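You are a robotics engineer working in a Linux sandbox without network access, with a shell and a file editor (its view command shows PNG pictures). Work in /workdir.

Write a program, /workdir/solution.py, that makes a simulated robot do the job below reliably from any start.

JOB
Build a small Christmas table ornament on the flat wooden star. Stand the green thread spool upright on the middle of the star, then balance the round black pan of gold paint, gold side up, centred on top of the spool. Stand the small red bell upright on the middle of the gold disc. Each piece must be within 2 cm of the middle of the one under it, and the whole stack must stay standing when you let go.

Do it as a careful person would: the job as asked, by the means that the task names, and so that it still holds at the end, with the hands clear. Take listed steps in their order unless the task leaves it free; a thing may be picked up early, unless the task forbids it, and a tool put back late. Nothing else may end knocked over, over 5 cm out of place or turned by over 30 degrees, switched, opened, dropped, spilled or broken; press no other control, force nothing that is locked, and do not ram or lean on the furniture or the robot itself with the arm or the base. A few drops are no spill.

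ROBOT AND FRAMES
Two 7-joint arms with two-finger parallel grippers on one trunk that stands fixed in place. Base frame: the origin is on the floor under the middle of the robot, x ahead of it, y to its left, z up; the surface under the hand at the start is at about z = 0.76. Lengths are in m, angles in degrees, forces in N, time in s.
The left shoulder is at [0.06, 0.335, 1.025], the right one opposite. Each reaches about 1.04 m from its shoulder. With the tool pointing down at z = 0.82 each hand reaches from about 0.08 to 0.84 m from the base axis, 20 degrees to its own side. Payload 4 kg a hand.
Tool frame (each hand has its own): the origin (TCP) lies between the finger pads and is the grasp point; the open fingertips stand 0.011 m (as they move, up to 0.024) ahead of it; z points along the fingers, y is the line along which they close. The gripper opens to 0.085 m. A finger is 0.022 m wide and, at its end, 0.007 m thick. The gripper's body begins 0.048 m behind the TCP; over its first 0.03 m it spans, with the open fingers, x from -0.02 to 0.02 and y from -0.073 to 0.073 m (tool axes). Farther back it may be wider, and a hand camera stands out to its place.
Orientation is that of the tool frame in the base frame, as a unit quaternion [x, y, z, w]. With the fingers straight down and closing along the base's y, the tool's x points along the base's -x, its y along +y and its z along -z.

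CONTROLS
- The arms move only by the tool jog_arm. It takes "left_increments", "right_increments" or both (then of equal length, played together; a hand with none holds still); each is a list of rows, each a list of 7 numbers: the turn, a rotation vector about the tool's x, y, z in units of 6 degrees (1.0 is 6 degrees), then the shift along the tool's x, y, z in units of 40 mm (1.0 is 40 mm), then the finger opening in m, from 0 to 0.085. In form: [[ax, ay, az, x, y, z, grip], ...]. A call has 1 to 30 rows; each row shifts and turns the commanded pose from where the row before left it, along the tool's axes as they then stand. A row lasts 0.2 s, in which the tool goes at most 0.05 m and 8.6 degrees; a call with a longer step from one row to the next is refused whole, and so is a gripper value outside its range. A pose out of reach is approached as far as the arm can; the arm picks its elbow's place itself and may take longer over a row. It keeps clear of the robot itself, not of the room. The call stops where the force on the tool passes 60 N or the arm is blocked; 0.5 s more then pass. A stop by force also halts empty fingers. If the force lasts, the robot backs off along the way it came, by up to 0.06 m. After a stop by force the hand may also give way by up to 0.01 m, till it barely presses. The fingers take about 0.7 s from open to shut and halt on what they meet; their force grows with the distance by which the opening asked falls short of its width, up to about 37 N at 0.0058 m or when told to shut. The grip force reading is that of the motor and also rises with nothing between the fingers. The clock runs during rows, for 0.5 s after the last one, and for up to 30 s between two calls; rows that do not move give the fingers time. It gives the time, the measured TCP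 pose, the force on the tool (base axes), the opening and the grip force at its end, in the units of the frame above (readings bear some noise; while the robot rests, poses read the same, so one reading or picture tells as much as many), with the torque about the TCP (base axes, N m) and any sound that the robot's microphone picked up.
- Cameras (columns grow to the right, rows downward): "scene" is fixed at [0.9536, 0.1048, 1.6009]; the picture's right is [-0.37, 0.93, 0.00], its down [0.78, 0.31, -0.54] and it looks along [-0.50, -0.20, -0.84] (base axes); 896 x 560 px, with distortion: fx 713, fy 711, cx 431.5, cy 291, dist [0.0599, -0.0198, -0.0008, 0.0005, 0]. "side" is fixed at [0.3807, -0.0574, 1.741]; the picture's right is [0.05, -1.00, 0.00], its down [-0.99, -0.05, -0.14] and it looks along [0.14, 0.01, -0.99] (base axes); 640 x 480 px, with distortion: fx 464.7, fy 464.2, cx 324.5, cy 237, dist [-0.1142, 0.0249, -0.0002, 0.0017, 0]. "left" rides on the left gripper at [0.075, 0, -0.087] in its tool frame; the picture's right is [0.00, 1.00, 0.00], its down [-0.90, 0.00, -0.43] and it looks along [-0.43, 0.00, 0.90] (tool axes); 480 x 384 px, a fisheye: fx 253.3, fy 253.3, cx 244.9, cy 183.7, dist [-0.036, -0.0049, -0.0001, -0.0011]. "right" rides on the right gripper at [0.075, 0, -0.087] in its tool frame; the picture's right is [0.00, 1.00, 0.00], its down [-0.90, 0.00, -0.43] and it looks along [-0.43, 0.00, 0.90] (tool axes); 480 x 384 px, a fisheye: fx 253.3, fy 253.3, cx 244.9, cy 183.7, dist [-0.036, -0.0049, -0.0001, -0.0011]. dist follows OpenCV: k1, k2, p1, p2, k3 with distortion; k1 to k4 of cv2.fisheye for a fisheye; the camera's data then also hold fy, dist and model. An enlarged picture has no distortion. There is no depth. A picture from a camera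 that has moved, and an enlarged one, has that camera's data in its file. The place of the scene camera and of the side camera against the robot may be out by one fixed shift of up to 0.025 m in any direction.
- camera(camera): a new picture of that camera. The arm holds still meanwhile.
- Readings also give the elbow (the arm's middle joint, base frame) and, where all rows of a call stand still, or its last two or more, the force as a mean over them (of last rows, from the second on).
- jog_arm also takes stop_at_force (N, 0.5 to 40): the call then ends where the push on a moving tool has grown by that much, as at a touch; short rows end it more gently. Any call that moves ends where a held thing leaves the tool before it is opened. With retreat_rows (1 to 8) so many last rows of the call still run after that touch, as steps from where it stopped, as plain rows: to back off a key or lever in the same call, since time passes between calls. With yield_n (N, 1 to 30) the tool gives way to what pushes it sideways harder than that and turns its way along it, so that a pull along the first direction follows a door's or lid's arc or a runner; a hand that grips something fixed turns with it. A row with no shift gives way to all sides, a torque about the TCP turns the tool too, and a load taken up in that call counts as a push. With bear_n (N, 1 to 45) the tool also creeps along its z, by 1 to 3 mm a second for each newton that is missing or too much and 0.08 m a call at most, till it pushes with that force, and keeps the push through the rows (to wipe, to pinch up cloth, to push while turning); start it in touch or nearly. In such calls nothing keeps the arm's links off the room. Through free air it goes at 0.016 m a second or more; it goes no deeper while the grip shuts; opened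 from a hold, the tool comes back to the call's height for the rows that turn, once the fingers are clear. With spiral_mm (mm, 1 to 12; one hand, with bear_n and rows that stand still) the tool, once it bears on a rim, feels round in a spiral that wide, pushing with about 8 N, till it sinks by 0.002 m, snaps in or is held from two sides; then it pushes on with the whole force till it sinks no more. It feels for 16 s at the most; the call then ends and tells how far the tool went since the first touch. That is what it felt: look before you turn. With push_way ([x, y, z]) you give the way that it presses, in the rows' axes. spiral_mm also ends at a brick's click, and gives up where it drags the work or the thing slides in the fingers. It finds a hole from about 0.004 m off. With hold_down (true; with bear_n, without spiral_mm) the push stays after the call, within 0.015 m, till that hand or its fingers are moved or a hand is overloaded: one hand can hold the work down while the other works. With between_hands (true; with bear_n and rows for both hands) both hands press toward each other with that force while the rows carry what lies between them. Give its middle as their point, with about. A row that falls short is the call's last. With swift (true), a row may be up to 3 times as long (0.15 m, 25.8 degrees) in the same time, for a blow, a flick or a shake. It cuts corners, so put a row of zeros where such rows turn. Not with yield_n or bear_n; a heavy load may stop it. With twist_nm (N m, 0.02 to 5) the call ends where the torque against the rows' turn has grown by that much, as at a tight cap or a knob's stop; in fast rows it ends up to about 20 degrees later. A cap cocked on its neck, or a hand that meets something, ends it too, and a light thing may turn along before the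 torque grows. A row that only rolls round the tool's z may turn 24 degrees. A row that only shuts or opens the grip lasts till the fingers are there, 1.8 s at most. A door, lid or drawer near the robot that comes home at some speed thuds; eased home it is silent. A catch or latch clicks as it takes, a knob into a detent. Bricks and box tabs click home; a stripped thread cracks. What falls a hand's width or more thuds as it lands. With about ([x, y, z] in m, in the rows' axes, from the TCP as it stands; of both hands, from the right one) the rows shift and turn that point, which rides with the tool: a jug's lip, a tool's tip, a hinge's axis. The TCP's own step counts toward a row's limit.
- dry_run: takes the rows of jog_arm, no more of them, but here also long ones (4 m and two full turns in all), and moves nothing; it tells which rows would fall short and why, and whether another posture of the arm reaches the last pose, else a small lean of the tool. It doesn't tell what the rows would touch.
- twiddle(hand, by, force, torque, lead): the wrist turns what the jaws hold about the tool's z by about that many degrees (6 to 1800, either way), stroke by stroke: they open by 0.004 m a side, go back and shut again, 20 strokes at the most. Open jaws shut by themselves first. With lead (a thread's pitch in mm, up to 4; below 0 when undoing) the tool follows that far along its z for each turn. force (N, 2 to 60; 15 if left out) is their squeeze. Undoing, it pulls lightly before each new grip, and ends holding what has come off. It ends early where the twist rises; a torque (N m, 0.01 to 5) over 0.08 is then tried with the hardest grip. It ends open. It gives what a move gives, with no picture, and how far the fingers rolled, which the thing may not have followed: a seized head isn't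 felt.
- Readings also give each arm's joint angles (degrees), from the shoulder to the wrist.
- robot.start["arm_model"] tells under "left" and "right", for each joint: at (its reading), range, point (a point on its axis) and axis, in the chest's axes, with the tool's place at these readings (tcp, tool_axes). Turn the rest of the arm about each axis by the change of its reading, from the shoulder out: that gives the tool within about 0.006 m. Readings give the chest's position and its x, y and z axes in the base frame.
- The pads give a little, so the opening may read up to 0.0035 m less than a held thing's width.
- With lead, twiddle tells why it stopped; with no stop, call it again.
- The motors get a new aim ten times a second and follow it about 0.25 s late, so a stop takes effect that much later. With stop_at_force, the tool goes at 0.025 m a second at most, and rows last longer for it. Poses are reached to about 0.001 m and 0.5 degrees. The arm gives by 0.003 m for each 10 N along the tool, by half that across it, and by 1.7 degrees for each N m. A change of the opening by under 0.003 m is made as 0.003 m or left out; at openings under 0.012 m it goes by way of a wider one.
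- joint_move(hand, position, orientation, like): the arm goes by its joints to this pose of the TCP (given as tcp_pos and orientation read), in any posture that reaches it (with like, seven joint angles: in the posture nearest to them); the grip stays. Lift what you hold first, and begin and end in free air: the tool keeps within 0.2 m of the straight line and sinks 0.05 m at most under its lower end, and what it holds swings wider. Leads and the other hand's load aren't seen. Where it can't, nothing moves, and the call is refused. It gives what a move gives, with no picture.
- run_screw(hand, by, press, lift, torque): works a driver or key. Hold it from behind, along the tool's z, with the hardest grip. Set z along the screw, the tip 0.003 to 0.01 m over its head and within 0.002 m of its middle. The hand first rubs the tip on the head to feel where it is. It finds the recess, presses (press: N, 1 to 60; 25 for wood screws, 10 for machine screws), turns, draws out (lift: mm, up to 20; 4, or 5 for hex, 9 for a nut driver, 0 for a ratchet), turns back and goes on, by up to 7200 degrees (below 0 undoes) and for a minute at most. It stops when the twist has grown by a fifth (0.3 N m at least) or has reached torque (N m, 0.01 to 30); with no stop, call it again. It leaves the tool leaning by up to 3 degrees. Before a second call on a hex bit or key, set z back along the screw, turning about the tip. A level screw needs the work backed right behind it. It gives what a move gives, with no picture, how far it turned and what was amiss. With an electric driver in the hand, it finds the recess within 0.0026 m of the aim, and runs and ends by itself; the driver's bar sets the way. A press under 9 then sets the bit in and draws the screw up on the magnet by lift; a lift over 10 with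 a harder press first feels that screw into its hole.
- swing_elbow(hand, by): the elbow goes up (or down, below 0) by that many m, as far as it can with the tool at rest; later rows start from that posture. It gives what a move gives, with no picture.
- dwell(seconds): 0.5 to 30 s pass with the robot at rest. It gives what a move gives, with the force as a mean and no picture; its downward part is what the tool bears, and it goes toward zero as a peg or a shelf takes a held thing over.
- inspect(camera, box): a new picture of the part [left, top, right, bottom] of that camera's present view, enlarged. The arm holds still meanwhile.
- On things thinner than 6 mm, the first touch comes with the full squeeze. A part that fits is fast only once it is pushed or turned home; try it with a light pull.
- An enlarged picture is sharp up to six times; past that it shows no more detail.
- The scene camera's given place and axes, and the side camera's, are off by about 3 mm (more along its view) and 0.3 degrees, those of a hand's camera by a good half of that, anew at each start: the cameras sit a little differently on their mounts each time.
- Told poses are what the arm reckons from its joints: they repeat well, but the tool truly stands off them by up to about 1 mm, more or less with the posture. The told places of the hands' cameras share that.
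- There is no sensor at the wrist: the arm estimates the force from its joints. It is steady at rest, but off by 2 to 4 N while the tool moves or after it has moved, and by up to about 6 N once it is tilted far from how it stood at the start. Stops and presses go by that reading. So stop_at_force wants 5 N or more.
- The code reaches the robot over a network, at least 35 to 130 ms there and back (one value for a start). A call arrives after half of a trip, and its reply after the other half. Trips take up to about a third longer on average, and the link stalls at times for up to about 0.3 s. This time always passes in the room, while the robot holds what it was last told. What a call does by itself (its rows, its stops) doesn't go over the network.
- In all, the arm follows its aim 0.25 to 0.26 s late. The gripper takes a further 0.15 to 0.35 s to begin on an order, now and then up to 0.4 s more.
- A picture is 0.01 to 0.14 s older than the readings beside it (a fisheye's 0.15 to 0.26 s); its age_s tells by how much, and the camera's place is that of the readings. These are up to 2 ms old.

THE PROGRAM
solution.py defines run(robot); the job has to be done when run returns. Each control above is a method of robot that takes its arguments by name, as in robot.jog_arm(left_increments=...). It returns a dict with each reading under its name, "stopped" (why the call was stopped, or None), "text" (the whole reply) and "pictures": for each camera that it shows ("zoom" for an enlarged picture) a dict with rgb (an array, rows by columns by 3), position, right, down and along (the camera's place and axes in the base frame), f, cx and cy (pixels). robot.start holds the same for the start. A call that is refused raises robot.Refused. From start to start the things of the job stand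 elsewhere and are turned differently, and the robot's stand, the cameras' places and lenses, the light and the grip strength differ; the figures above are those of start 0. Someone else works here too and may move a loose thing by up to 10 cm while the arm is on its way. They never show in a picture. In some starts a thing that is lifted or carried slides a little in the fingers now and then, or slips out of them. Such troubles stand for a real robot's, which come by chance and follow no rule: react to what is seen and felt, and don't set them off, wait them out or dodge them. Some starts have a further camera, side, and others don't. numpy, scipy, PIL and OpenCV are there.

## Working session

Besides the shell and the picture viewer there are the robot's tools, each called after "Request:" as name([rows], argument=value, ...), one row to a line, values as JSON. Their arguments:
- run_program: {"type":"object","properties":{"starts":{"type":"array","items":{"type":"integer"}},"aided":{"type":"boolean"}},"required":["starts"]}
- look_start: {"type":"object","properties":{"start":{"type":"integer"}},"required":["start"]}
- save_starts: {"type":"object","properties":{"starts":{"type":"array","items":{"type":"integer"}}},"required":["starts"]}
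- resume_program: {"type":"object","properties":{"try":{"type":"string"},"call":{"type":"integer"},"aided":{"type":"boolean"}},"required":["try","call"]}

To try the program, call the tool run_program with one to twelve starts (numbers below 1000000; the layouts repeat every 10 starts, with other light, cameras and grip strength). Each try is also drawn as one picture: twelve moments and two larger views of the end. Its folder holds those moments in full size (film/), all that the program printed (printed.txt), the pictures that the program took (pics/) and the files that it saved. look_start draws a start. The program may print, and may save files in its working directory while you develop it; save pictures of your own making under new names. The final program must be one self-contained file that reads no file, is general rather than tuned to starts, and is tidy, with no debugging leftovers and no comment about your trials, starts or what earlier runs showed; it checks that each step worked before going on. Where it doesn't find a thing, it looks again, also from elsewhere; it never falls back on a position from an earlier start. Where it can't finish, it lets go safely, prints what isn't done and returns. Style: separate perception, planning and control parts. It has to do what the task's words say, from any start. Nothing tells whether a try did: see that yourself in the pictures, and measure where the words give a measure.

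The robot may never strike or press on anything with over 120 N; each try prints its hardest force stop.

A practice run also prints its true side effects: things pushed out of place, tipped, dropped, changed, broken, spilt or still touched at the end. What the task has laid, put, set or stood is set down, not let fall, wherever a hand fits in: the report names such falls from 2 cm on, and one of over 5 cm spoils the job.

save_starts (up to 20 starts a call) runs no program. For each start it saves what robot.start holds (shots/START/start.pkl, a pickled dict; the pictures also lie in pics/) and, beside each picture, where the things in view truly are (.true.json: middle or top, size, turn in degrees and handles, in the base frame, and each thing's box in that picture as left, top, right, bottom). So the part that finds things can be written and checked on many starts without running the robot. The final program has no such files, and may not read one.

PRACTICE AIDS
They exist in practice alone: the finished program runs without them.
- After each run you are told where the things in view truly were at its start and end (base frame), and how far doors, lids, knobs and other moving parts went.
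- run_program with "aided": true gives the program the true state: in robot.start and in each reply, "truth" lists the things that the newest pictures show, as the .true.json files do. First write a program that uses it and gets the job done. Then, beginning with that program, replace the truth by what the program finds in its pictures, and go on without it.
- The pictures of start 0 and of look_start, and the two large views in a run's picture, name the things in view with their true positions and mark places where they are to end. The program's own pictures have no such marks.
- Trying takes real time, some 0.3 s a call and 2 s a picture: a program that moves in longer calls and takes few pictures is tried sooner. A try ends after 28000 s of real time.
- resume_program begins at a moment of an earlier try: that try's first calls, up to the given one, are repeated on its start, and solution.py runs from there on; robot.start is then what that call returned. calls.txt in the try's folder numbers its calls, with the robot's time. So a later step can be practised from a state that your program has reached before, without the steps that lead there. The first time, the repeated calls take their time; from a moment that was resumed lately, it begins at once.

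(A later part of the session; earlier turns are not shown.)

```bash
cd /workdir && cat dev/p2_perception.py
```

```text
# =============================================================================
# Perception
# =============================================================================

TABLE_RGB = np.array([220.0, 145.0, 180.0])   # pictures are balanced so that the table reads this
CELL = 0.002                                  # the table is mapped on a grid of this pitch
GRID = np.stack(np.meshgrid(np.arange(0.2, 1.12, CELL), np.arange(-0.7, 0.8, CELL), [TABLE_Z],
                            indexing="ij"), axis=-1)[:, :, 0]
SURE, LIKELY = 0.80, 0.58                     # fit qualities


def ramp(values, zero, one):
    return np.clip((values - zero) / (one - zero), 0, 1)


def table_gain(rgb):
    """Channel gains that undo brightness and colour cast, or None if too little table shows."""
    small = cv2.resize(rgb, None, fx=0.25, fy=0.25, interpolation=cv2.INTER_AREA).astype(float)
    r, g, b = small.transpose(2, 0, 1)
    table = (r > 90) & (g < 0.82 * r) & (g > 0.5 * r) & (b > 1.08 * g)
    return TABLE_RGB / np.median(small[table], axis=0) if table.mean() > 0.1 else None


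def colour_maps(rgb):
    """How much each pixel of a balanced picture looks like each material, from 0 to 1."""
    r, g, b = rgb.transpose(2, 0, 1) + 4
    light = np.maximum(r, g)
    green = ramp(g / np.maximum(r, b), 1.0, 1.25) * ramp(g, 15, 30)
    red = ramp(g / r, 0.55, 0.25) * ramp(b / r, 0.64, 0.42) * ramp(r, 40, 70)
    return {
        "light": light,
        "table": (ramp(g / r, 0.46, 0.54) * ramp(g / r, 0.86, 0.78) * ramp(b / g, 1.06, 1.14)
                  * ramp(b / r, 1.02, 0.94) * ramp(r, 80, 110)),
        "green": green,
        "red": red,
        "black": ramp(light, 125, 60) * (1 - np.maximum(green, red)),
        "gold": (ramp(b / g, 1.12, 1.0) * ramp(g / r, 0.5, 0.62) * ramp(g / r, 1.15, 1.03)
                 * ramp(light, 50, 100)),
        "white": (ramp(g / r, 0.72, 0.86) * ramp(b / g, 0.86, 0.95) * ramp(b / r, 1.14, 1.06)
                  * ramp(light, 95, 150)),
        "wood": (ramp(b / g, 0.98, 0.88) * ramp(b / g, 0.62, 0.78) * ramp(g / r, 0.68, 0.82)
                 * ramp(g / r, 1.08, 1.0) * ramp(light, 90, 140)),
    }


def lookup(image, pixels):
    """Bilinear values of an image at (column, row) positions; 0 outside of it."""
    flat = np.clip(pixels, -9, 9999).astype(np.float32).reshape(-1, 2)
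    padded = np.pad(flat, ((0, -len(flat) % 256), (0, 0))).reshape(-1, 256, 2)
    values = cv2.remap(image, padded, None, cv2.INTER_LINEAR)
    return values.ravel()[:len(flat)].reshape(pixels.shape[:-1])


def grid_lookup(table_map, points):
    return lookup(table_map, ((points - GRID[0, 0]) / CELL)[..., 1::-1])


def annulus(inner, outer):
    steps = np.arange(-int(outer / CELL), int(outer / CELL) + 1) * CELL
    radius = np.hypot(*np.meshgrid(steps, steps))
    return ((radius >= inner) & (radius <= outer)).astype(np.uint8)


def ring_mean(table_map, inner, outer):
    kernel = annulus(inner, outer).astype(np.float32)
    return cv2.filter2D(table_map, -1, kernel / kernel.sum())


def depth_inside(mask):
    """Signed distance of each grid cell from the edge of a mask, positive inside."""
    inside, outside = (cv2.distanceTransform(m.astype(np.uint8), cv2.DIST_L2, 5) for m in (mask, ~mask))
    return np.clip((inside - outside) * CELL, -1, 1)


class Lens:
    """A camera's place and optics."""

    def __init__(self, picture):
        self.picture = picture
        self.position = np.array(picture["position"], float)
        self.axes = np.column_stack([picture["right"], picture["down"], picture["along"]])
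        self.size = np.array(picture["rgb"].shape[1::-1])

    def project(self, points):
        picture = self.picture
        x, y, z = np.moveaxis((points - self.position) @ self.axes, -1, 0)
        k = picture.get("dist")
        if picture.get("model") == "fisheye":
            radius = np.hypot(x, y) + 1e-12
            angle = np.minimum(np.arctan2(radius, z), 1.6)
            scale = angle * np.polyval([*k[::-1], 1], angle ** 2) / radius
            u, v = x * scale, y * scale
        else:
            depth = np.maximum(z, np.hypot(x, y) / 3 + 1e-9)
            u, v = x / depth, y / depth
            if k is not None:
                r2 = np.minimum(u * u + v * v, 1.5)
                scale = np.polyval([k[4], k[1], k[0], 1], r2)
                u, v = (u * scale + 2 * k[2] * u * v + k[3] * (r2 + 2 * u * u),
                        v * scale + 2 * k[3] * u * v + k[2] * (r2 + 2 * v * v))
        return np.stack([picture["cx"] + picture["f"] * u,
                         picture["cy"] + picture.get("fy", picture["f"]) * v], axis=-1)

    def box(self, centre, radius):
        """Left, top, right and bottom of a ball's image."""
        way = unit(centre - self.position)
        across = unit(np.cross(way, self.axes[:, 1]))
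        angles = np.arange(0, 360, 30)[:, None]
        rim = self.project(centre + radius * (cos(angles) * across + sin(angles) * np.cross(way, across)))
        return np.concatenate([rim.min(axis=0), rim.max(axis=0)])

    def shows(self, centre, radius):
        box = self.box(centre, radius)
        return bool((box[:2] >= 0).all() and (box[2:] < self.size).all())

    def slide_to(self, points, z):
        """Points moved along their lines of sight to the given height."""
        rays = points - self.position
        return self.position + rays * ((z - self.position[2]) / np.minimum(rays[..., 2:], -1e-3))


class View(Lens):
    """A picture, sorted into materials."""

    def __init__(self, picture, gain):
        super().__init__(picture)
        smooth = cv2.GaussianBlur(picture["rgb"].astype(np.float32), (0, 0),
                                  0.6 if "dist" in picture else 1.2)
        self.maps = colour_maps(smooth * np.float32(gain))

    def sample(self, colour, points):
        return lookup(self.maps[colour], self.project(points))

    def from_above(self, height, *colours):
        """Material maps laid out on the table's grid at a height; grazing sight is left out."""
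        points = GRID + UP * height
        pixels = self.project(points)
        pixels[apart(points, self.position) > 2.6 * (self.position[2] - TABLE_Z)] = -9
        return [lookup(self.maps[colour], pixels) for colour in colours]

    @cached_property
    def bare_table(self):
        return self.from_above(0, "table")[0] > 0.5

    @cached_property
    def flat_depth(self):
        """How far each cell lies inside what looks flat: bare table or a sheet of paper."""
        pale = (self.from_above(0, "light")[0] > 170) & ~self.bare_table
        pale = cv2.morphologyEx(pale.astype(np.uint8), cv2.MORPH_CLOSE, annulus(0, 0.006))
        sheets = cv2.dilate(cv2.erode(pale, annulus(0, 0.024)), annulus(0, 0.034))
        return depth_inside(cv2.medianBlur(sheets | self.bare_table, 3) > 0)

    def clearance(self, points):
        """Free room around points, as far as this picture shows flat ground through them."""
        ground = self.slide_to(points, TABLE_Z)
        nearness = (self.position[2] - points[..., 2]) / (self.position[2] - TABLE_Z)
        return np.where(nearness > 0.1, grid_lookup(self.flat_depth, ground) * nearness, -1.0)


def star_cues(view):
    wood, table = view.from_above(STAR.height, "wood", "table")
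    best = np.zeros_like(wood)
    for turn in range(0, 72, 8):
        shape = np.zeros((61, 61), np.uint8)
        for _, corners in Pose.resting(STAR, (0, 0), towards=turn).parts:
            cv2.fillConvexPoly(shape, cv2.convexHull(np.int32(np.round(corners[:, :2] / CELL + 30))), 1)
        around = cv2.dilate(shape, annulus(0, 0.012)) - shape
        best = np.maximum(best, cv2.filter2D(wood, -1, shape / shape.sum() - around / around.sum()))
    return [best * ramp(ring_mean(table, 0.05, 0.07), 0.0, 0.1)]


def spool_cues(view):
    green, white = view.from_above(SPOOL.height / 2, "green", "white")
    thread = ring_mean(green, 0, 0.006) - 3 * ring_mean(green, 0.036, 0.044)
    thread *= ramp(ring_mean(white, 0, 0.03), 0.0, 0.05)
    white, table = view.from_above(SPOOL.height, "white", "table")
    flange = ring_mean(white, 0.007, 0.012) ** 3 * (1 - ring_mean(np.maximum(white, table), 0, 0.002))
    return [thread, flange - 0.5 * ring_mean(white, 0.018, 0.024)]


def pan_cues(view):
    light, gold, black, table = view.from_above(PAN.height * 0.8, "light", "gold", "black", "table")
    beside_rim = np.minimum(1.3 * ring_mean(light, 0, 0.02), ring_mean(light, 0.038, 0.046))
    rim = ramp(ring_mean(light, 0.025, 0.029) / (beside_rim + 1), 0.95, 0.55)
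    clear = ring_mean(np.maximum(table, ramp(light, 120, 170)), 0.042, 0.05)
    gold_side = ring_mean(gold, 0, 0.02) ** 2 * rim * ramp(clear, 0.3, 0.7)
    black_side = (ring_mean(black, 0, 0.024) + ring_mean(black, 0, 0.008)) / 2 * ramp(clear, 0.6, 0.9)
    return [gold_side, black_side]


def bell_cues(view):
    red, = view.from_above(BELL.height / 2, "red")
    return [ring_mean(red, 0, 0.007) - 1.5 * ring_mean(red, 0.018, 0.026)]


CUES = {STAR: star_cues, SPOOL: spool_cues, PAN: pan_cues, BELL: bell_cues}


def candidates(piece, view, near=None, within=0.0):
    """The likeliest middles of a piece in a picture, as (score, point), best first."""
    found = []
    for cue in CUES[piece](view):
        if near is not None:
            cue = cue * (apart(GRID, view.slide_to(near, TABLE_Z + piece.height / 2)) < within)
        peaks = (cue == maximum_filter(cue, 21)) & (cue > 0.25)
        found += zip(cue[peaks], GRID[peaks] + UP * piece.height / 2)
    distinct = []
    for score, point in sorted(found, key=lambda item: -item[0]):
        if all(apart(point, other) > 0.006 for _, other in distinct):
            distinct.append((score, point))
    return distinct[:4]


def outline(pose, view, others):
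    """Draws the piece into a view.

    Gives the visible edges as (points, pixels, normals, inner colour, outer colour), the picture
    of part numbers and the colour of each number. What other pieces hide is left out.
    """
    from_below = (view.position - pose.centre) @ pose.axis < 0
    parts = pose.parts[::-1] if from_below else pose.parts
    colours = ["ground"] + [colour for colour, _ in parts] + ["hidden"]
    labels = np.zeros(view.size[::-1], np.uint8)

    def paint(corners, number):
        pixels = view.project(corners)
        hull = cv2.convexHull(pixels.astype(np.float32), returnPoints=False)[:, 0]
        cv2.fillConvexPoly(labels, np.int32(pixels[hull] * 16), number, shift=4)
        hull = np.append(hull, hull[0])
        return corners[hull], pixels[hull]

    hulls = [paint(corners, number) for number, (_, corners) in enumerate(parts, 1)]
    for other in others:
        nearer = length(other.centre - view.position) < length(pose.centre - view.position)
        if other.piece is not STAR and (nearer or pose.piece is STAR):
            for _, corners in other.parts:
                paint(corners + 0.002 * unit(corners - other.centre), len(colours) - 1)

    def label_at(pixels):
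        inside = ((pixels > 1) & (pixels < view.size - 2)).all(axis=1)
        column, row = np.clip(np.round(pixels), 0, view.size - 1).astype(int).T
        return np.where(inside, labels[row, column], len(colours) - 1)

    spacing = np.ptp(view.box(pose.centre, pose.piece.extent)[::2]) / 24
    edges = []
    for number, (corners, pixels) in enumerate(hulls, 1):
        sides = np.diff(pixels, axis=0)
        run = np.concatenate([[0], np.cumsum(length(sides) + 1e-9)])
        place = np.interp(np.arange(0, run[-1], spacing), run, np.arange(len(run)))
        side, share = place.astype(int), place[:, None] % 1
        points = corners[side] * (1 - share) + corners[side + 1] * share
        spots = view.project(points)
        normals = unit(sides[side] @ np.array([[0, -1], [1, 0]]))
        inner, outer = label_at(spots - 1.5 * normals), label_at(spots + 2 * normals)
        for behind in range(number):
            keep = (inner == number) & (outer == behind)
            if keep.any() and colours[behind] != colours[number]:
                edges.append((points[keep], spots[keep], normals[keep], colours[number], colours[behind]))
    return edges, labels, colours


def match_edges(edges, view, reach):
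    """Seeks each model edge in the picture, up to `reach` to either side.

    Gives the model's points, the ways across the edge in space, the offsets and the contrasts.
    """
    matches = []
    for points, spots, normals, inner, outer in edges:
        moved = view.project(points[:, None] + 1e-4 * np.eye(3)) - spots[:, None]
        gradient = np.einsum("nij,nj->ni", moved, normals) / 1e-4
        pixels_per_metre = length(gradient)
        pitch = np.maximum(reach / 10 * pixels_per_metre, 0.7)
        steps = np.arange(-12, 13)
        line = spots[:, None] + (pitch[:, None] * steps)[..., None] * normals[:, None]
        profile = lookup(view.maps[inner], line)
        if outer != "ground":
            profile = (profile - lookup(view.maps[outer], line)) / 2
        drop = np.maximum(profile[:, :-4] + profile[:, 1:-3] - profile[:, 3:-1] - profile[:, 4:], 0) / 2
        steps = steps[2:-2]
        peak = np.argmax(drop * np.exp(-(steps / 12) ** 2), axis=1)
        weight = drop ** 2 * (np.abs(steps - steps[peak, None]) <= 2) + 1e-9
        offset = weight @ steps / weight.sum(axis=1) * pitch / pixels_per_metre
        matches.append((points, unit(gradient), offset, drop[np.arange(len(peak)), peak]))
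    return [np.concatenate(column) for column in zip(*matches)]


def fit_quality(pose, view, others):
    """From 0 to 1: how much of the model's edges and of its faces the picture bears out."""
    edges, labels, colours = outline(pose, view, others)
    if sum(len(edge[0]) for edge in edges) < 12:
        return 0.0
    _, _, offset, contrast = match_edges(edges, view, 0.003)
    slack = 0.0005 + 0.02 * pose.piece.extent
    on_edge = np.mean(ramp(contrast, 0.08, 0.25) * np.exp(-(offset / slack) ** 2 / 2))
    faces = [view.maps[colours[number]][labels == number] for number in range(1, len(colours) - 1)]
    return float(on_edge ** 0.7 * np.concatenate(faces).mean())


def fit(start, views, others, freedom, reaches=(0.008, 0.006, 0.004, 0.003, 0.002, 0.002)):
    """Moves a pose until its edges lie on those of the pictures.

    `freedom` holds the expected errors of the start: three shifts and three turns.
    """
    stiffness = 1 / np.concatenate([freedom[:3], np.radians(freedom[3:])]) ** 2
    pose = start
    for reach in reaches:
        moved = np.concatenate([pose.centre - start.centre,
                                Rotation.from_matrix(pose.axes @ start.axes.T).as_rotvec()])
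        normal, pull = np.diag(stiffness), -stiffness * moved
        for view in views:
            edges = outline(pose, view, others)[0]
            if edges:
                points, ways, offset, contrast = match_edges(edges, view, reach)
                rows = np.hstack([ways, np.cross(points - pose.centre, ways)])
                weight = (ramp(contrast, 0.08, 0.4) / (1 + (offset / (0.4 * reach)) ** 2)
                          / (0.4 * reach) ** 2)
                normal += rows.T @ (rows * weight[:, None])
                pull += rows.T @ (weight * offset)
        step = np.linalg.solve(normal, pull)
        pose = Pose(pose.piece, pose.centre + step[:3],
                    Rotation.from_rotvec(step[3:]).as_matrix() @ pose.axes)
    return replace(pose, quality=np.mean([fit_quality(pose, view, others) for view in views]))


SLIDING = (0.02, 0.02, 0.004, 1.0, 1.0, 40.0)
TUMBLING = (0.02, 0.02, 0.010, 20.0, 20.0, 40.0)
RESTING = (0.01, 0.01, 0.0005, 1.0, 1.0, 20.0)
HELD = (0.004, 0.004, 0.004, 6.0, 6.0, 6.0)


def identify(piece, point, level, views, others):
    """The pose that best explains a piece seen at `point` in the first view, however it lies."""
    def guess(tilt, towards=0.0):
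        pose = Pose.resting(piece, point, tilt, towards, level)
        return replace(pose, centre=views[0].slide_to(point, pose.centre[2]))

    def best_of(guesses, freedom):
        rough = [fit(pose, views, others, SLIDING, (0.012, 0.008, 0.004)) for pose in guesses]
        rough.sort(key=lambda pose: -pose.quality)
        return max((fit(pose, views, others, freedom) for pose in rough[:3]),
                   key=lambda pose: pose.quality)

    if piece is STAR:
        return best_of([guess(0, turn) for turn in range(0, 72, 18)], SLIDING)
    standing = best_of([guess(0)], SLIDING)
    if standing.quality > 0.9:
        return standing
    tilts = (25, 55, 90, 150) if piece is PAN else piece.rest_tilts[1:2]
    leaning = [guess(tilt, towards) for tilt in tilts for towards in range(0, 360, 45)]
    tipped = best_of([guess(0), guess(180)] + leaning, TUMBLING)
    return tipped if tipped.quality > standing.quality + 0.05 else standing


def end_on(pose, view):
    """How squarely a view faces one of a piece's ends: the cosine, positive for its top."""
    return unit(view.position - pose.centre) @ pose.axis


def orient_spool(pose, view):
    """Turns the spool's model end for end if need be: only its top shows a bore."""
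    side = np.sign(end_on(pose, view))
    end = pose.centre + side * pose.axis * SPOOL.height / 2
    bore, face = (view.sample("light", end + turned_part(*((r, 0) for r in radii)) @ pose.axes.T)
                  for radii in ((0.001, 0.002, 0.003, 0.004), (0.007, 0.009)))
    has_bore = np.percentile(bore, 10) < 0.82 * np.median(face)
    return pose if has_bore == (side > 0) else replace(pose, axes=pose.axes * [1, -1, -1])


class Eyes:
    """Takes the pictures and keeps what they showed: the pieces' poses and the free room."""

    def __init__(self, robot):
        self.robot = robot
        self.fixed = [name for name in robot.start["pictures"] if name not in SIDES]
        self.poses = {}
        self.gains = {}
        self.hand_views = []
        self.bare_table = np.zeros(GRID.shape[:2], bool)
        for name, picture in robot.start["pictures"].items():
            self.take_in(name, picture)

    def take_in(self, camera, picture):
        gain = table_gain(picture["rgb"])
        self.gains[camera] = self.gains.get(camera, np.ones(3)) if gain is None else gain
        view = View(picture, self.gains[camera])
        if camera in SIDES:
            self.hand_views = self.hand_views[-7:] + [view]
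            self.bare_table |= view.bare_table
        return view

    def picture(self, camera):
        return self.take_in(camera, self.robot.camera(camera=camera)["pictures"][camera])

    def enlarge(self, camera, lens, centre, radius):
        """An enlarged view round a point, or None if the point is out of the picture."""
        if not lens.shows(centre, radius / 5):
            return None
        box = np.clip(lens.box(centre, radius), 0, np.tile(lens.size, 2))
        reply = self.robot.inspect(camera=camera, box=[int(round(edge)) for edge in box])
        picture = reply["pictures"]["zoom"]
        gain = table_gain(picture["rgb"])
        return View(picture, self.gains[camera] if gain is None else gain)

    def others(self, piece):
        return [pose for other, pose in self.poses.items() if other is not piece]

    def recognise(self, piece, views, near, level=TABLE_Z):
        """The best pose for a piece about a place in enlarged views."""
        others = self.others(piece)
        best = identify(piece, near, level, views, others)
        if best.quality < SURE:
            stacked = TABLE_Z + sum(under.height for under in ORDER[:ORDER.index(piece)])
            levels = [TABLE_Z] + [stacked] * (piece in (PAN, BELL))
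            for _, point in candidates(piece, views[0], near, 0.05)[:2]:
                for level in levels:
                    if best.quality < SURE:
                        best = max(best, identify(piece, point, level, views, others),
                                   key=lambda pose: pose.quality)
        return best

    def sight(self, piece, wide_views, near=None):
        """Seeks a piece in current wide pictures and checks the likely places in enlarged ones."""
        leads = [(score, camera, point) for camera, view in wide_views.items()
                 for score, point in candidates(piece, view, near, 0.16)
                 if min(apart(point, SHOULDERS[side]) for side in SIDES) < FARTHEST]
        leads.sort(key=lambda lead: ramp(lead[2][0], 0.8, 1.0) - lead[0])
        best, refuted = None, []
        for _, camera, point in leads[:8]:
            if sum(apart(point, place) < 0.04 for place in refuted) > 1:
                continue
            view = self.enlarge(camera, wide_views[camera], point, piece.extent + 0.03)
            pose = view and self.recognise(piece, [view], point)
            if pose and pose.quality > (best.quality if best else LIKELY):
                best = pose
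            if best and best.quality > SURE:
                break
            refuted.append(point)
        return best

    def note(self, pose):
        """Keeps a measured pose, set onto what it rests on; a poor one is forgotten instead."""
        if pose.quality < LIKELY:
            self.poses.pop(pose.piece, None)
            return
        level = max([TABLE_Z] + [under.top for under in self.others(pose.piece)
                                 if apart(under.centre, pose.centre) < min(under.piece.radius, 0.03)
                                 and under.top < pose.bottom + 0.008 and pose.piece is not STAR])
        self.poses[pose.piece] = pose.set_on(level) if pose.bottom < level + 0.007 else pose

    def clearance(self, points, newest=8):
        return np.max([view.clearance(points) for view in self.hand_views[-newest:]], axis=0)
```

```bash
cd /workdir && cat dev/p3_planning.py dev/p4_control.py
```

```text
# =============================================================================
# Planning
# =============================================================================

SAFE_Z = TABLE_Z + 0.11          # above everything that stands in the work area
LEANS = np.arange(-55.0, 70.0, 5.0)
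DETOUR = 40.0                    # cost of having to pick a piece up once more


def bearing(side, points):
    return heading(points[..., :2] - SHOULDERS[side][:2])


def safe_height(lean):
    return SAFE_Z + np.maximum(*hand_depths(0.0, lean))


def overhead(stances):
    """The same stances, raised until the whole hand is above the things on the table."""
    return raised(stances, np.maximum(safe_height(stances[..., 4]) - stances[..., 2], 0))


def reach_cost(side, stances):
    """How awkward stances are for an arm with its elbow up; infinite where they won't do."""
    pointing = stance_axes(stances)[..., 2]
    wrist = stances[..., :3] - WRIST_TO_TCP * pointing
    arm = wrist - SHOULDERS[side]
    span, swing = length(arm), heading(arm)
    at_wrist = np.arccos(np.clip((span ** 2 + FOREARM ** 2 - UPPER_ARM ** 2) / (2 * span * FOREARM), -1, 1))
    slope = np.degrees(np.arctan2(arm[..., 2], length(arm[..., :2])) - at_wrist)
    twist = wrap(stances[..., 3] - swing)
    outward, sideways = sin(stances[..., 4]) * cos(twist), np.abs(sin(stances[..., 4]) * sin(twist))
    along = outward * cos(slope) + pointing[..., 2] * sin(slope)
    bend = outward * sin(slope) - pointing[..., 2] * cos(slope)
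    other_hand = PARKED[side][:3] * [1, -1, 1]
    usable = ((span > 0.28) & (span < 0.722) & (arm[..., 0] > 0.17) & (np.abs(twist) < 125)
              & (along > cos(110)) & (sideways < 0.06 + 2.2 * np.maximum(bend - 0.1, 0))
              & (np.abs(wrist[..., 1]) < np.maximum(0.40, np.abs(stances[..., 1]) + 0.01))
              & (apart(wrist, other_hand) > 0.22) & (apart(stances[..., :3], other_hand) > 0.22))
    cost = ramp(span, 0.69, 0.722) ** 2 + ramp(span, 0.34, 0.28) + (twist / 75) ** 2 + 2 * sideways
    return np.where(usable, cost, np.inf)


def visit_cost(side, stances):
    """The cost of coming down to stances from above."""
    return (reach_cost(side, stances) + reach_cost(side, overhead(stances))) / 2


def crowding(eyes, stances, balls, pieces, newest=8):
    """How close the hand comes to other things on its way down; infinite if it meets a piece."""
    points, radii = from_tool(stances, balls[:, :3]), balls[:, 3]
    low = points[..., 2] - radii < SAFE_Z - 0.015
    cost = 0.8 * np.sum(low * ramp(eyes.clearance(points, newest) - radii, 0.006, -0.006), axis=-1)
    for pose in pieces:
        gap = np.min([pose.distance(points + UP * rise) - radii for rise in np.arange(0, 0.08, 0.008)],
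                     axis=(0, -1))
        cost = cost + np.where(gap < 0.001, np.inf, 4 * ramp(gap, 0.015, 0.0))
    return cost


def spare_places(eyes, piece):
    """Places on bare table, away from its edge and the other pieces, each with a cost."""
    bare = cv2.medianBlur(eyes.bare_table.astype(np.uint8), 5) > 0
    places, room = GRID[::15, ::15].reshape(-1, 3), depth_inside(bare)[::15, ::15].ravel()
    for pose in eyes.others(piece):
        room = np.minimum(room, apart(places, pose.centre) - 0.07)
    keep = (room > 0.045) & (np.abs(places[:, 1]) < 0.36) & (places[:, 0] < 0.8)
    return places[keep], 4 * ramp(room[keep], 0.09, 0.045)


def lean_cost(piece, lean):
    return (lean / (30.0 if piece is SPOOL else 20.0)) ** 2 * np.where(lean < 0, 3, 1)


def approach_opening(piece):
    return 2 * piece.radius + 0.018


@dataclass(frozen=True)
class Release:
    cost: float
    stance: np.ndarray = None
    on_stack: bool = False


def held_tilt(held, lean):
    """The tilt of a held piece about the closing line at a lean of the tool."""
    axis = tool_axes(0.0, lean) @ held.axis
    return np.degrees(np.arctan2(-axis[..., 0], axis[..., 2]))


def plan_stacking(eyes, side, held, under, keep_yaw=None):
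    """The best stance that stands a held piece upright on the middle of another."""
    piece = held.piece
    upright = wrap(-held_tilt(held, 0.0))
    leans = upright + np.array([0.0, -4.0, 4.0, -8.0, 8.0])
    fingers, body = hand_depths(2 * piece.radius, leans)
    height = under.top + load_depth(held, leans)
    fits = (height - fingers > under.top - (0.02 if piece is PAN else 0.003)) & (height - body > TABLE_Z + 0.01)
    if not fits.any():
        return Release(np.inf)
    yaws = bearing(side, under.centre) + np.arange(-90.0, 91.0, 10.0)[:, None]
    stances = stances_at(under.centre, held.centre, yaws, leans[fits])
    stances[..., 2] = height[fits]
    beside = [pose for pose in eyes.others(piece) if ORDER.index(pose.piece) > ORDER.index(piece)]
    cost = (visit_cost(side, stances) + np.abs(leans[fits] - upright)
            + crowding(eyes, stances, hand_balls(approach_opening(piece))[1], beside))
    if keep_yaw is not None:
        cost = cost + np.abs(wrap(yaws - keep_yaw)) / 20
    best = np.unravel_index(np.argmin(cost), cost.shape)
    return Release(cost[best], stances[best], True)


class Parking:
    """Chooses where and how to put a piece on the table so that the next grasp is a better one."""

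    def __init__(self, eyes, piece, start):
        self.places, cost = spare_places(eyes, piece)
        star = eyes.poses[STAR].centre
        self.cost = cost + 10 * apart(self.places, start) + 3 * apart(self.places, star)
        leans = LEANS[(LEANS >= 0) & (LEANS <= 45)]
        self.onward = np.min([self.radial_cost(side, self.places, leans) + lean_cost(piece, leans)
                              + self.radial_cost(side, star[None], leans) for side in SIDES], axis=(0, 2))

    @staticmethod
    def radial_cost(side, places, leans):
        return visit_cost(side, stances_at(places[:, None] + UP * 0.01, np.array([0, 0, 0.02]),
                                           bearing(side, places)[:, None], leans))

    def plan(self, side, held):
        piece, tilts = held.piece, held_tilt(held, LEANS)
        fingers, body = hand_depths(2 * piece.radius, LEANS)
        load = load_depth(held, LEANS)
        height = np.max([load, fingers + 0.001, body + 0.01], axis=0)
        upright = np.abs(tilts) <= piece.rights_from
        lying = (np.abs(np.abs(tilts) - piece.rest_tilts[1]) < 10) & (piece is not PAN)
        usable = (upright | lying) & (height - load < 0.014)
        if not usable.any() or not len(self.places):
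            return Release(np.inf)
        stances = stances_at(self.places[:, None], held.centre, bearing(side, self.places)[:, None],
                             LEANS[usable])
        stances[..., 2] = TABLE_Z + height[usable]
        tilts = tilts[usable]
        settling = self.onward[:, None] + 8 * (tilts / piece.rights_from) ** 2
        righting = (DETOUR + np.abs(np.abs(tilts) - piece.rest_tilts[1])
                    + self.radial_cost(side, self.places, np.where(tilts > 0, 55.0, -45.0)))
        cost = (DETOUR + self.cost[:, None] + visit_cost(side, stances) + 300 * (height - load)[usable]
                + np.where(upright[usable], settling, righting) + (LEANS[usable] / 40) ** 2)
        best = np.unravel_index(np.argmin(cost), cost.shape)
        return Release(cost[best], stances[best])


@dataclass(frozen=True)
class Grasp:
    cost: float
    side: str = None
    stance: np.ndarray = None
    width: float = 0.0


def in_tool_frame(pose, position, axes):
    """A pose in the frame of a tool whose fingers have centred the piece between them."""
    return Pose(pose.piece, (pose.centre - position) @ axes * [1, 0, 1], axes.T @ pose.axes)


def grasp_stances(pose, side, lean):
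    """The stances at one lean whose pads meet a piece across its diameter, clear of the ground."""
    piece, tipped = pose.piece, int(pose.tilt > 45)
    contact = pose.centre + pose.axis * (piece.grip_height[tipped] - piece.height / 2)
    room = contact[2] - pose.bottom - 0.0015
    toward_corner = 0.008 * sin(lean) * (room < 0.016)
    corner_drop = (FINGER_HALF_WIDTH - abs(toward_corner)) * abs(sin(lean))
    depth = min(piece.grip_depth[tipped], (room - corner_drop) / cos(lean))
    pad = np.array([-toward_corner, 0, fingertip(piece.grip_width[tipped] + 0.004) - depth])
    if sin(pose.tilt) < 0.1:
        yaws = bearing(side, contact) + np.arange(-90.0, 91.0, 7.5)
    else:
        yaws = heading(pose.axis) + np.array([0.0, 180.0])
    stances = stances_at(contact, pad, yaws, lean)
    body = hand_depths(approach_opening(piece), lean)[1]
    return stances if depth > 0.001 and stances[0, 2] - body > TABLE_Z + 0.008 else stances[:0]


def plan_grasp(eyes, pose, under, favoured):
    """The hand and grasp that take a piece onto `under` best, or else to a better place for that.

    With no `under`, the piece is only to be put out of the way.
    """
    piece = pose.piece
    if min(pose.tilt, 180 - pose.tilt) < 10:
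        pose = Pose.resting(piece, pose.centre, 180.0 * (pose.tilt > 90), level=pose.bottom)
    parking = Parking(eyes, piece, pose.centre)
    balls = np.vstack(hand_balls(approach_opening(piece)))
    neighbours = [other for other in eyes.others(piece)
                  if other.piece is not STAR and other.top > pose.bottom + 0.003]
    best = Grasp(np.inf)
    for side in SIDES:
        for lean in sorted(LEANS, key=abs):
            stances = grasp_stances(pose, side, lean)
            if not len(stances):
                continue
            costs = (visit_cost(side, stances) + crowding(eyes, stances, balls, neighbours, newest=3)
                     + lean_cost(piece, lean) * (1 if pose.tilt < 45 else 0.2) + 0.7 * (side != favoured))
            for index in np.argsort(costs)[:2 if len(costs) == 2 else 1]:
                if costs[index] >= best.cost:
                    break
                stance = stances[index]
                held = in_tool_frame(pose, stance[:3], stance_axes(stance))
                onward = plan_stacking(eyes, side, held, under).cost if under else np.inf
                if onward > DETOUR:
                    onward = min(onward, parking.plan(side, held).cost)
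                if costs[index] + onward < best.cost:
                    best = Grasp(costs[index] + onward, side, stance, piece.grip_width[int(pose.tilt > 45)])
    return best


def sight_cost(stances, lens, balls, target, radius):
    """How far off the middle of the hand's picture a target lies; infinite if the hand hides it."""
    local = np.einsum("...i,...ij->...j", target - stances[..., :3], stance_axes(stances))
    to_target, to_balls = local - lens.position, balls[:, :3] - lens.position
    size = np.degrees(radius / length(to_target))
    beside = angle_between(to_target[..., None, :], to_balls) - np.degrees(balls[:, 3] / length(to_balls))
    off_axis = angle_between(to_target, lens.axes[:, 2])
    return np.where((beside.min(axis=-1) > size) & (off_axis + size < 46), (off_axis / 35) ** 2, np.inf)


def travel_cost(start, stances):
    return (length(stances[..., :3] - start[:3]) / 0.4 + np.abs(wrap(stances[..., 3] - start[3])) / 150
            + np.abs(stances[..., 4] - start[4]) / 100)


def within_sides(stances, target):
    """Keeps the hand from going farther to the side than the shoulders or its target."""
    return np.where(np.abs(stances[..., 1]) < max(0.34, abs(target[1])), 0.0, np.inf)


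def plan_look(side, start, lens, opening, target, radius, wish):
    """A stance from which the empty hand's camera sees a target.

    `wish` gives a cost for the way from the target to the camera.
    """
    around, distance, twist, lean = (grid.ravel() for grid in np.meshgrid(
        np.arange(0, 360, 15), np.arange(0.02, 0.4, 0.04), (-50, -25, 0, 25, 50), np.arange(0.0, 56.0, 9.0)))
    places = target + distance[:, None] * np.column_stack([cos(around), sin(around), 0 * around])
    stances = np.column_stack([places[:, :2], safe_height(lean), bearing(side, places) + twist, lean])
    cost = (reach_cost(side, stances) + within_sides(stances, target) + travel_cost(start, stances)
            + sight_cost(stances, lens, np.vstack(hand_balls(opening)), target, radius)
            + wish(unit(from_tool(stances, lens.position[None])[:, 0] - target)))
    return stances[np.argmin(cost)] if np.isfinite(cost.min()) else None


def load_balls(held):
    """Balls that cover a held piece in the tool frame."""
    piece = held.piece
    size = min(piece.radius, piece.height / 2)
    rings = [(piece.radius - size, z) for z in (size - piece.height / 2, piece.height / 2 - size)]
    points = held.centre + turned_part(*rings)[::3] @ held.axes.T
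    return np.column_stack([points, np.full(len(points), size)])


def plan_last_look(eyes, side, start, lens, held, release, under):
    """A stance beside the stack from which the camera sees its top past the held piece."""
    around, distance, rise = (grid.ravel() for grid in np.meshgrid(
        np.arange(0, 360, 15), np.arange(0.0, 0.17, 0.015), (0.035, 0.06, 0.09)))
    stances = release + np.column_stack([distance * cos(around), distance * sin(around), rise,
                                         0 * rise, 0 * rise])
    stances[:, 3] += bearing(side, stances) - bearing(side, release)
    balls = np.vstack([*hand_balls(2 * held.piece.radius), load_balls(held)])
    near_edge = GRID[np.argmax(eyes.bare_table.sum(axis=1) > 100), 0, 0]
    cost = (reach_cost(side, stances) + within_sides(stances, under.centre) + travel_cost(start, stances)
            + sight_cost(stances, lens, balls, at_height(under.centre, under.top), under.piece.radius + 0.004)
            + 10 * distance + 30 * rise + 4 * ramp(stances[:, 0] - near_edge, 0.07, 0.0))
    best = np.argsort(cost)[:60]
    cost = cost[best] + crowding(eyes, stances[best], balls, eyes.others(held.piece)) / 4
    return stances[best[np.argmin(cost)]] if np.isfinite(cost.min()) else raised(release, 0.05)


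def sweep(side, start, end):
    """Stances from one to the next along an arc about the shoulder, which keeps the wrist plain."""
    def polar(stance):
        swing = bearing(side, stance)
        return np.array([swing, apart(stance[:3], SHOULDERS[side]), stance[2], wrap(stance[3] - swing),
                         stance[4]])

    first, last = polar(start), polar(end)
    count = int(max(length(end[:3] - start[:3]) / 0.015, np.abs(last - first)[3:].max() / 4)) + 2
    swing, out, z, twist, lean = np.linspace(first, last, count).T
    return np.column_stack([SHOULDERS[side][0] + out * cos(swing), SHOULDERS[side][1] + out * sin(swing),
                            z, swing + twist, lean])


def plan_route(side, start, end):
    """A way between two stances; where the direct one fails, the hand straightens on the way."""
    def eased(stance):
        untwisted, upright = stance.copy(), stance.copy()
        untwisted[3], upright[4] = bearing(side, stance), 0.0
        return [[], [untwisted], [upright, untwisted * [1, 1, 1, 1, 0]]]

    routes = []
    for leaving in eased(start):
        for arriving in eased(end):
            stops = [start, *leaving, *arriving[::-1], end]
            routes.append(np.vstack([sweep(side, a, b) for a, b in zip(stops, stops[1:])]))
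    return min(routes, key=lambda route: 20 * np.isinf(reach_cost(side, route[2:])).sum() + len(route))


def plan_carry(eyes, side, start, end, held):
    """A route for a held piece that keeps it and the hand clear of whatever lies beneath."""
    route = plan_route(side, start, end)
    balls = np.vstack([*hand_balls(2 * held.piece.radius), load_balls(held)])
    lowest = np.max([load_depth(held, route[:, 4]), *hand_depths(2 * held.piece.radius, route[:, 4])], axis=0)
    needed = np.full(len(route), SAFE_Z)
    for level in np.arange(SAFE_Z, TABLE_Z + 0.03, -0.015):
        points = from_tool(raised(route, level + lowest - route[:, 2] - 0.012), balls[:, :3])
        room = np.min([eyes.clearance(points) + (points[..., 2] > SAFE_Z)]
                      + [pose.distance(points) - 0.01 for pose in eyes.others(held.piece)], axis=0)
        needed[(room > balls[:, 3]).all(axis=1) & (needed < level + 0.02)] = level
    needed = maximum_filter1d(needed, 3) + lowest
    steps = np.arange(len(route))
    route[:, 2] = np.max(needed - 0.01 * np.abs(steps[:, None] - steps), axis=1)
    route[:, 2] = np.max([route[:, 2], start[2] + 0.02 - 0.01 * steps, end[2] - 0.01 * steps[::-1]], axis=0)
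    return np.vstack([route, end])


def built_pieces(poses):
    """The pieces that stand as the job asks, from the star upward."""
    built = [STAR]
    for piece in ORDER[1:]:
        pose, under = poses.get(piece), poses[built[-1]]
        if not (pose and pose.tilt < 12 and abs(pose.bottom - under.top) < 0.008
                and apart(pose.centre, under.centre) < piece.tolerance):
            break
        built.append(piece)
    return built


def piece_in_the_way(poses, piece):
    """A later piece that lies on this one or where the stack is to grow, if there is one."""
    later = [poses[other] for other in ORDER[ORDER.index(piece) + 1:] if other in poses]
    for pose in sorted(later, key=lambda pose: -pose.top):
        on_it = (pose.bottom > poses[piece].centre[2]
                 and apart(pose.centre, poses[piece].centre) < pose.piece.radius + piece.radius)
        if on_it or apart(pose.centre, poses[STAR].centre) < pose.piece.radius + PAN.radius + 0.012:
            return pose.piece
    return None


# =============================================================================
# Control
# =============================================================================

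FAST, CARRYING, GENTLE, CREEPING = 0.045, 0.022, 0.005, 0.001   # metres for each row
TOUCH = 5.0                                                     # newtons


class Mishap(Exception):
    """A step went wrong; the job looks again and goes on from what it finds."""


class Hopeless(Exception):
    """The job cannot be finished."""


class Arm:
    def __init__(self, robot, side):
        self.robot, self.side = robot, side
        self.reading = robot.start
        self.opening = WIDE_OPEN
        self.held = None        # the held piece's pose in the tool frame
        picture = robot.start["pictures"][side]
        mount = {key: np.array(picture[key]) @ self.axes for key in ("right", "down", "along")}
        self.mounted_lens = Lens({**picture, **mount,
                                  "position": (picture["position"] - self.position) @ self.axes})

    def read(self, name):
        return np.array(self.reading[f"{self.side}_{name}"], float)

    @property
    def position(self):
        return self.read("tcp_pos")

    @property
    def axes(self):
        return Rotation.from_quat(self.read("orientation")).as_matrix()

    @property
    def stance(self):
        axes = self.axes
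        return np.array([*self.position, heading(axes[:, 1]) + 90,
                         np.degrees(np.arctan2(axes[2, 0], -axes[2, 2]))])

    @property
    def lens(self):
        """The hand's camera as it stands now."""
        picture = self.mounted_lens.picture
        turned = {key: self.axes @ picture[key] for key in ("right", "down", "along")}
        return Lens({**picture, **turned, "position": self.position + self.axes @ picture["position"]})

    @property
    def load(self):
        """The held piece's pose in the base frame."""
        return Pose(self.held.piece, self.position + self.axes @ self.held.centre, self.axes @ self.held.axes)

    def grips_something(self):
        return self.read("finger_force") > 1.5 and self.read("grip_width") > self.opening + 0.0008

    def jog(self, rows, **guards):
        """Plays rows; tells whether a guard stopped them."""
        self.reading = self.robot.jog_arm(**{f"{self.side}_increments": rows}, **guards)
        if self.held and not self.grips_something():
            piece, self.held = self.held.piece, None
            raise Mishap(f"the {piece.name} slipped out of the fingers")
        if self.reading["stopped"] and not guards:
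            raise Mishap(self.reading["stopped"])
        return bool(self.reading["stopped"])

    def rows_through(self, stances, pace):
        stances = np.vstack([self.stance, stances])
        stances[:, 3] = np.unwrap(stances[:, 3], period=360)
        steps = np.diff(stances, axis=0)
        turn_pace = 8.0 if pace == FAST else 6.0
        times = np.cumsum([0, *np.maximum(length(steps[:, :3]) / pace, length(steps[:, 3:]) / turn_pace) + 1e-6])
        moments = np.linspace(0, times[-1], int(np.ceil(times[-1])) + 1)[1:]
        rows, position, axes = [], self.position, self.axes
        for stance in np.column_stack([np.interp(moments, times, column) for column in stances.T]):
            turn = Rotation.from_matrix(axes.T @ stance_axes(stance)).as_rotvec(degrees=True)
            rows.append(np.concatenate([turn / 6, (stance[:3] - position) @ axes / 0.04, [self.opening]]).tolist())
            position, axes = stance[:3], stance_axes(stance)
        return rows

    def follow(self, stances, pace, **guards):
        """Moves through stances; tells whether a guard stopped the move."""
        rows = self.rows_through(stances, pace)
        batch = 30 if guards else 12
        for first in range(0, len(rows), batch):
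            if self.jog(rows[first:first + batch], **guards):
                return True
            if not guards:
                self.tuck_elbow()
        if length(self.position - np.atleast_2d(stances)[-1, :3]) > 0.008:
            raise Mishap(f"the {self.side} hand fell short of its aim")
        return False

    def tuck_elbow(self, beyond=0.42):
        """Swings the elbow back up when it strays outward, toward the room's walls."""
        elbow, shoulder = self.read("elbow"), SHOULDERS[self.side]
        swing = bearing(self.side, self.position - WRIST_TO_TCP * self.axes[:, 2])
        astray = SIDES[self.side] * (elbow - shoulder) @ [-sin(swing), cos(swing), 0]
        if SIDES[self.side] * elbow[1] > beyond and astray > 0.05:
            self.reading = self.robot.swing_elbow(hand=self.side, by=0.2)

    def feel_down(self, z, pace, expected):
        """Lowers the tool to a height or until it touches something; tells whether it touched.

        A stop above the expected height counts only once a second try gets no farther.
        """
        target = raised(self.stance, z - self.position[2])
        for _ in range(4):
            before = self.position[2]
            if not self.follow(target, pace, stop_at_force=TOUCH):
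                return False
            if self.position[2] < expected + 0.002 or self.position[2] > before - 0.002:
                break
            pace = CREEPING
        return True

    def set_fingers(self, opening):
        self.opening = float(opening)
        self.jog([[0.0] * 6 + [self.opening]] * 2)

    def let_go(self, opening):
        self.held = None
        for _ in range(3):
            self.set_fingers(opening)
            if self.read("grip_width") > opening - 0.003:
                return
        raise Mishap("the fingers did not open")

    def rise(self):
        target = overhead(self.stance)
        if target[2] > self.position[2] + 0.004:
            self.follow(target, CARRYING)

    def travel(self, stance):
        """Takes the empty hand to a stance, above everything on the table."""
        self.rise()
        self.follow(overhead(plan_route(self.side, self.stance, stance)), FAST)

    def unwind(self):
        """Turns the camera's side of the hand outward, where the last joint has room either way."""
        model = self.robot.start["arm_model"][self.side]
        twist = np.sign(model["axis"][6][2]) * self.read("joint angles")[6]
        twist += wrap(self.stance[3] - bearing(self.side, self.position) - twist)
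        self.follow(self.stance - np.outer(np.linspace(0, twist, 8), [0, 0, 0, 1, 0]), FAST)
        self.tuck_elbow(beyond=0.0)

    def park(self):
        if length(self.position - PARKED[self.side][:3]) > 0.02:
            self.travel(PARKED[self.side])

    def straighten(self):
        """Parks by a joint move, which also undoes a posture that has run into its limits."""
        parked = PARKED[self.side]
        self.reading = self.robot.joint_move(
            hand=self.side, position=parked[:3].tolist(), like=[0, 0, 0, 115, 0, 65, 0],
            orientation=Rotation.from_matrix(stance_axes(parked)).as_quat().tolist())
```

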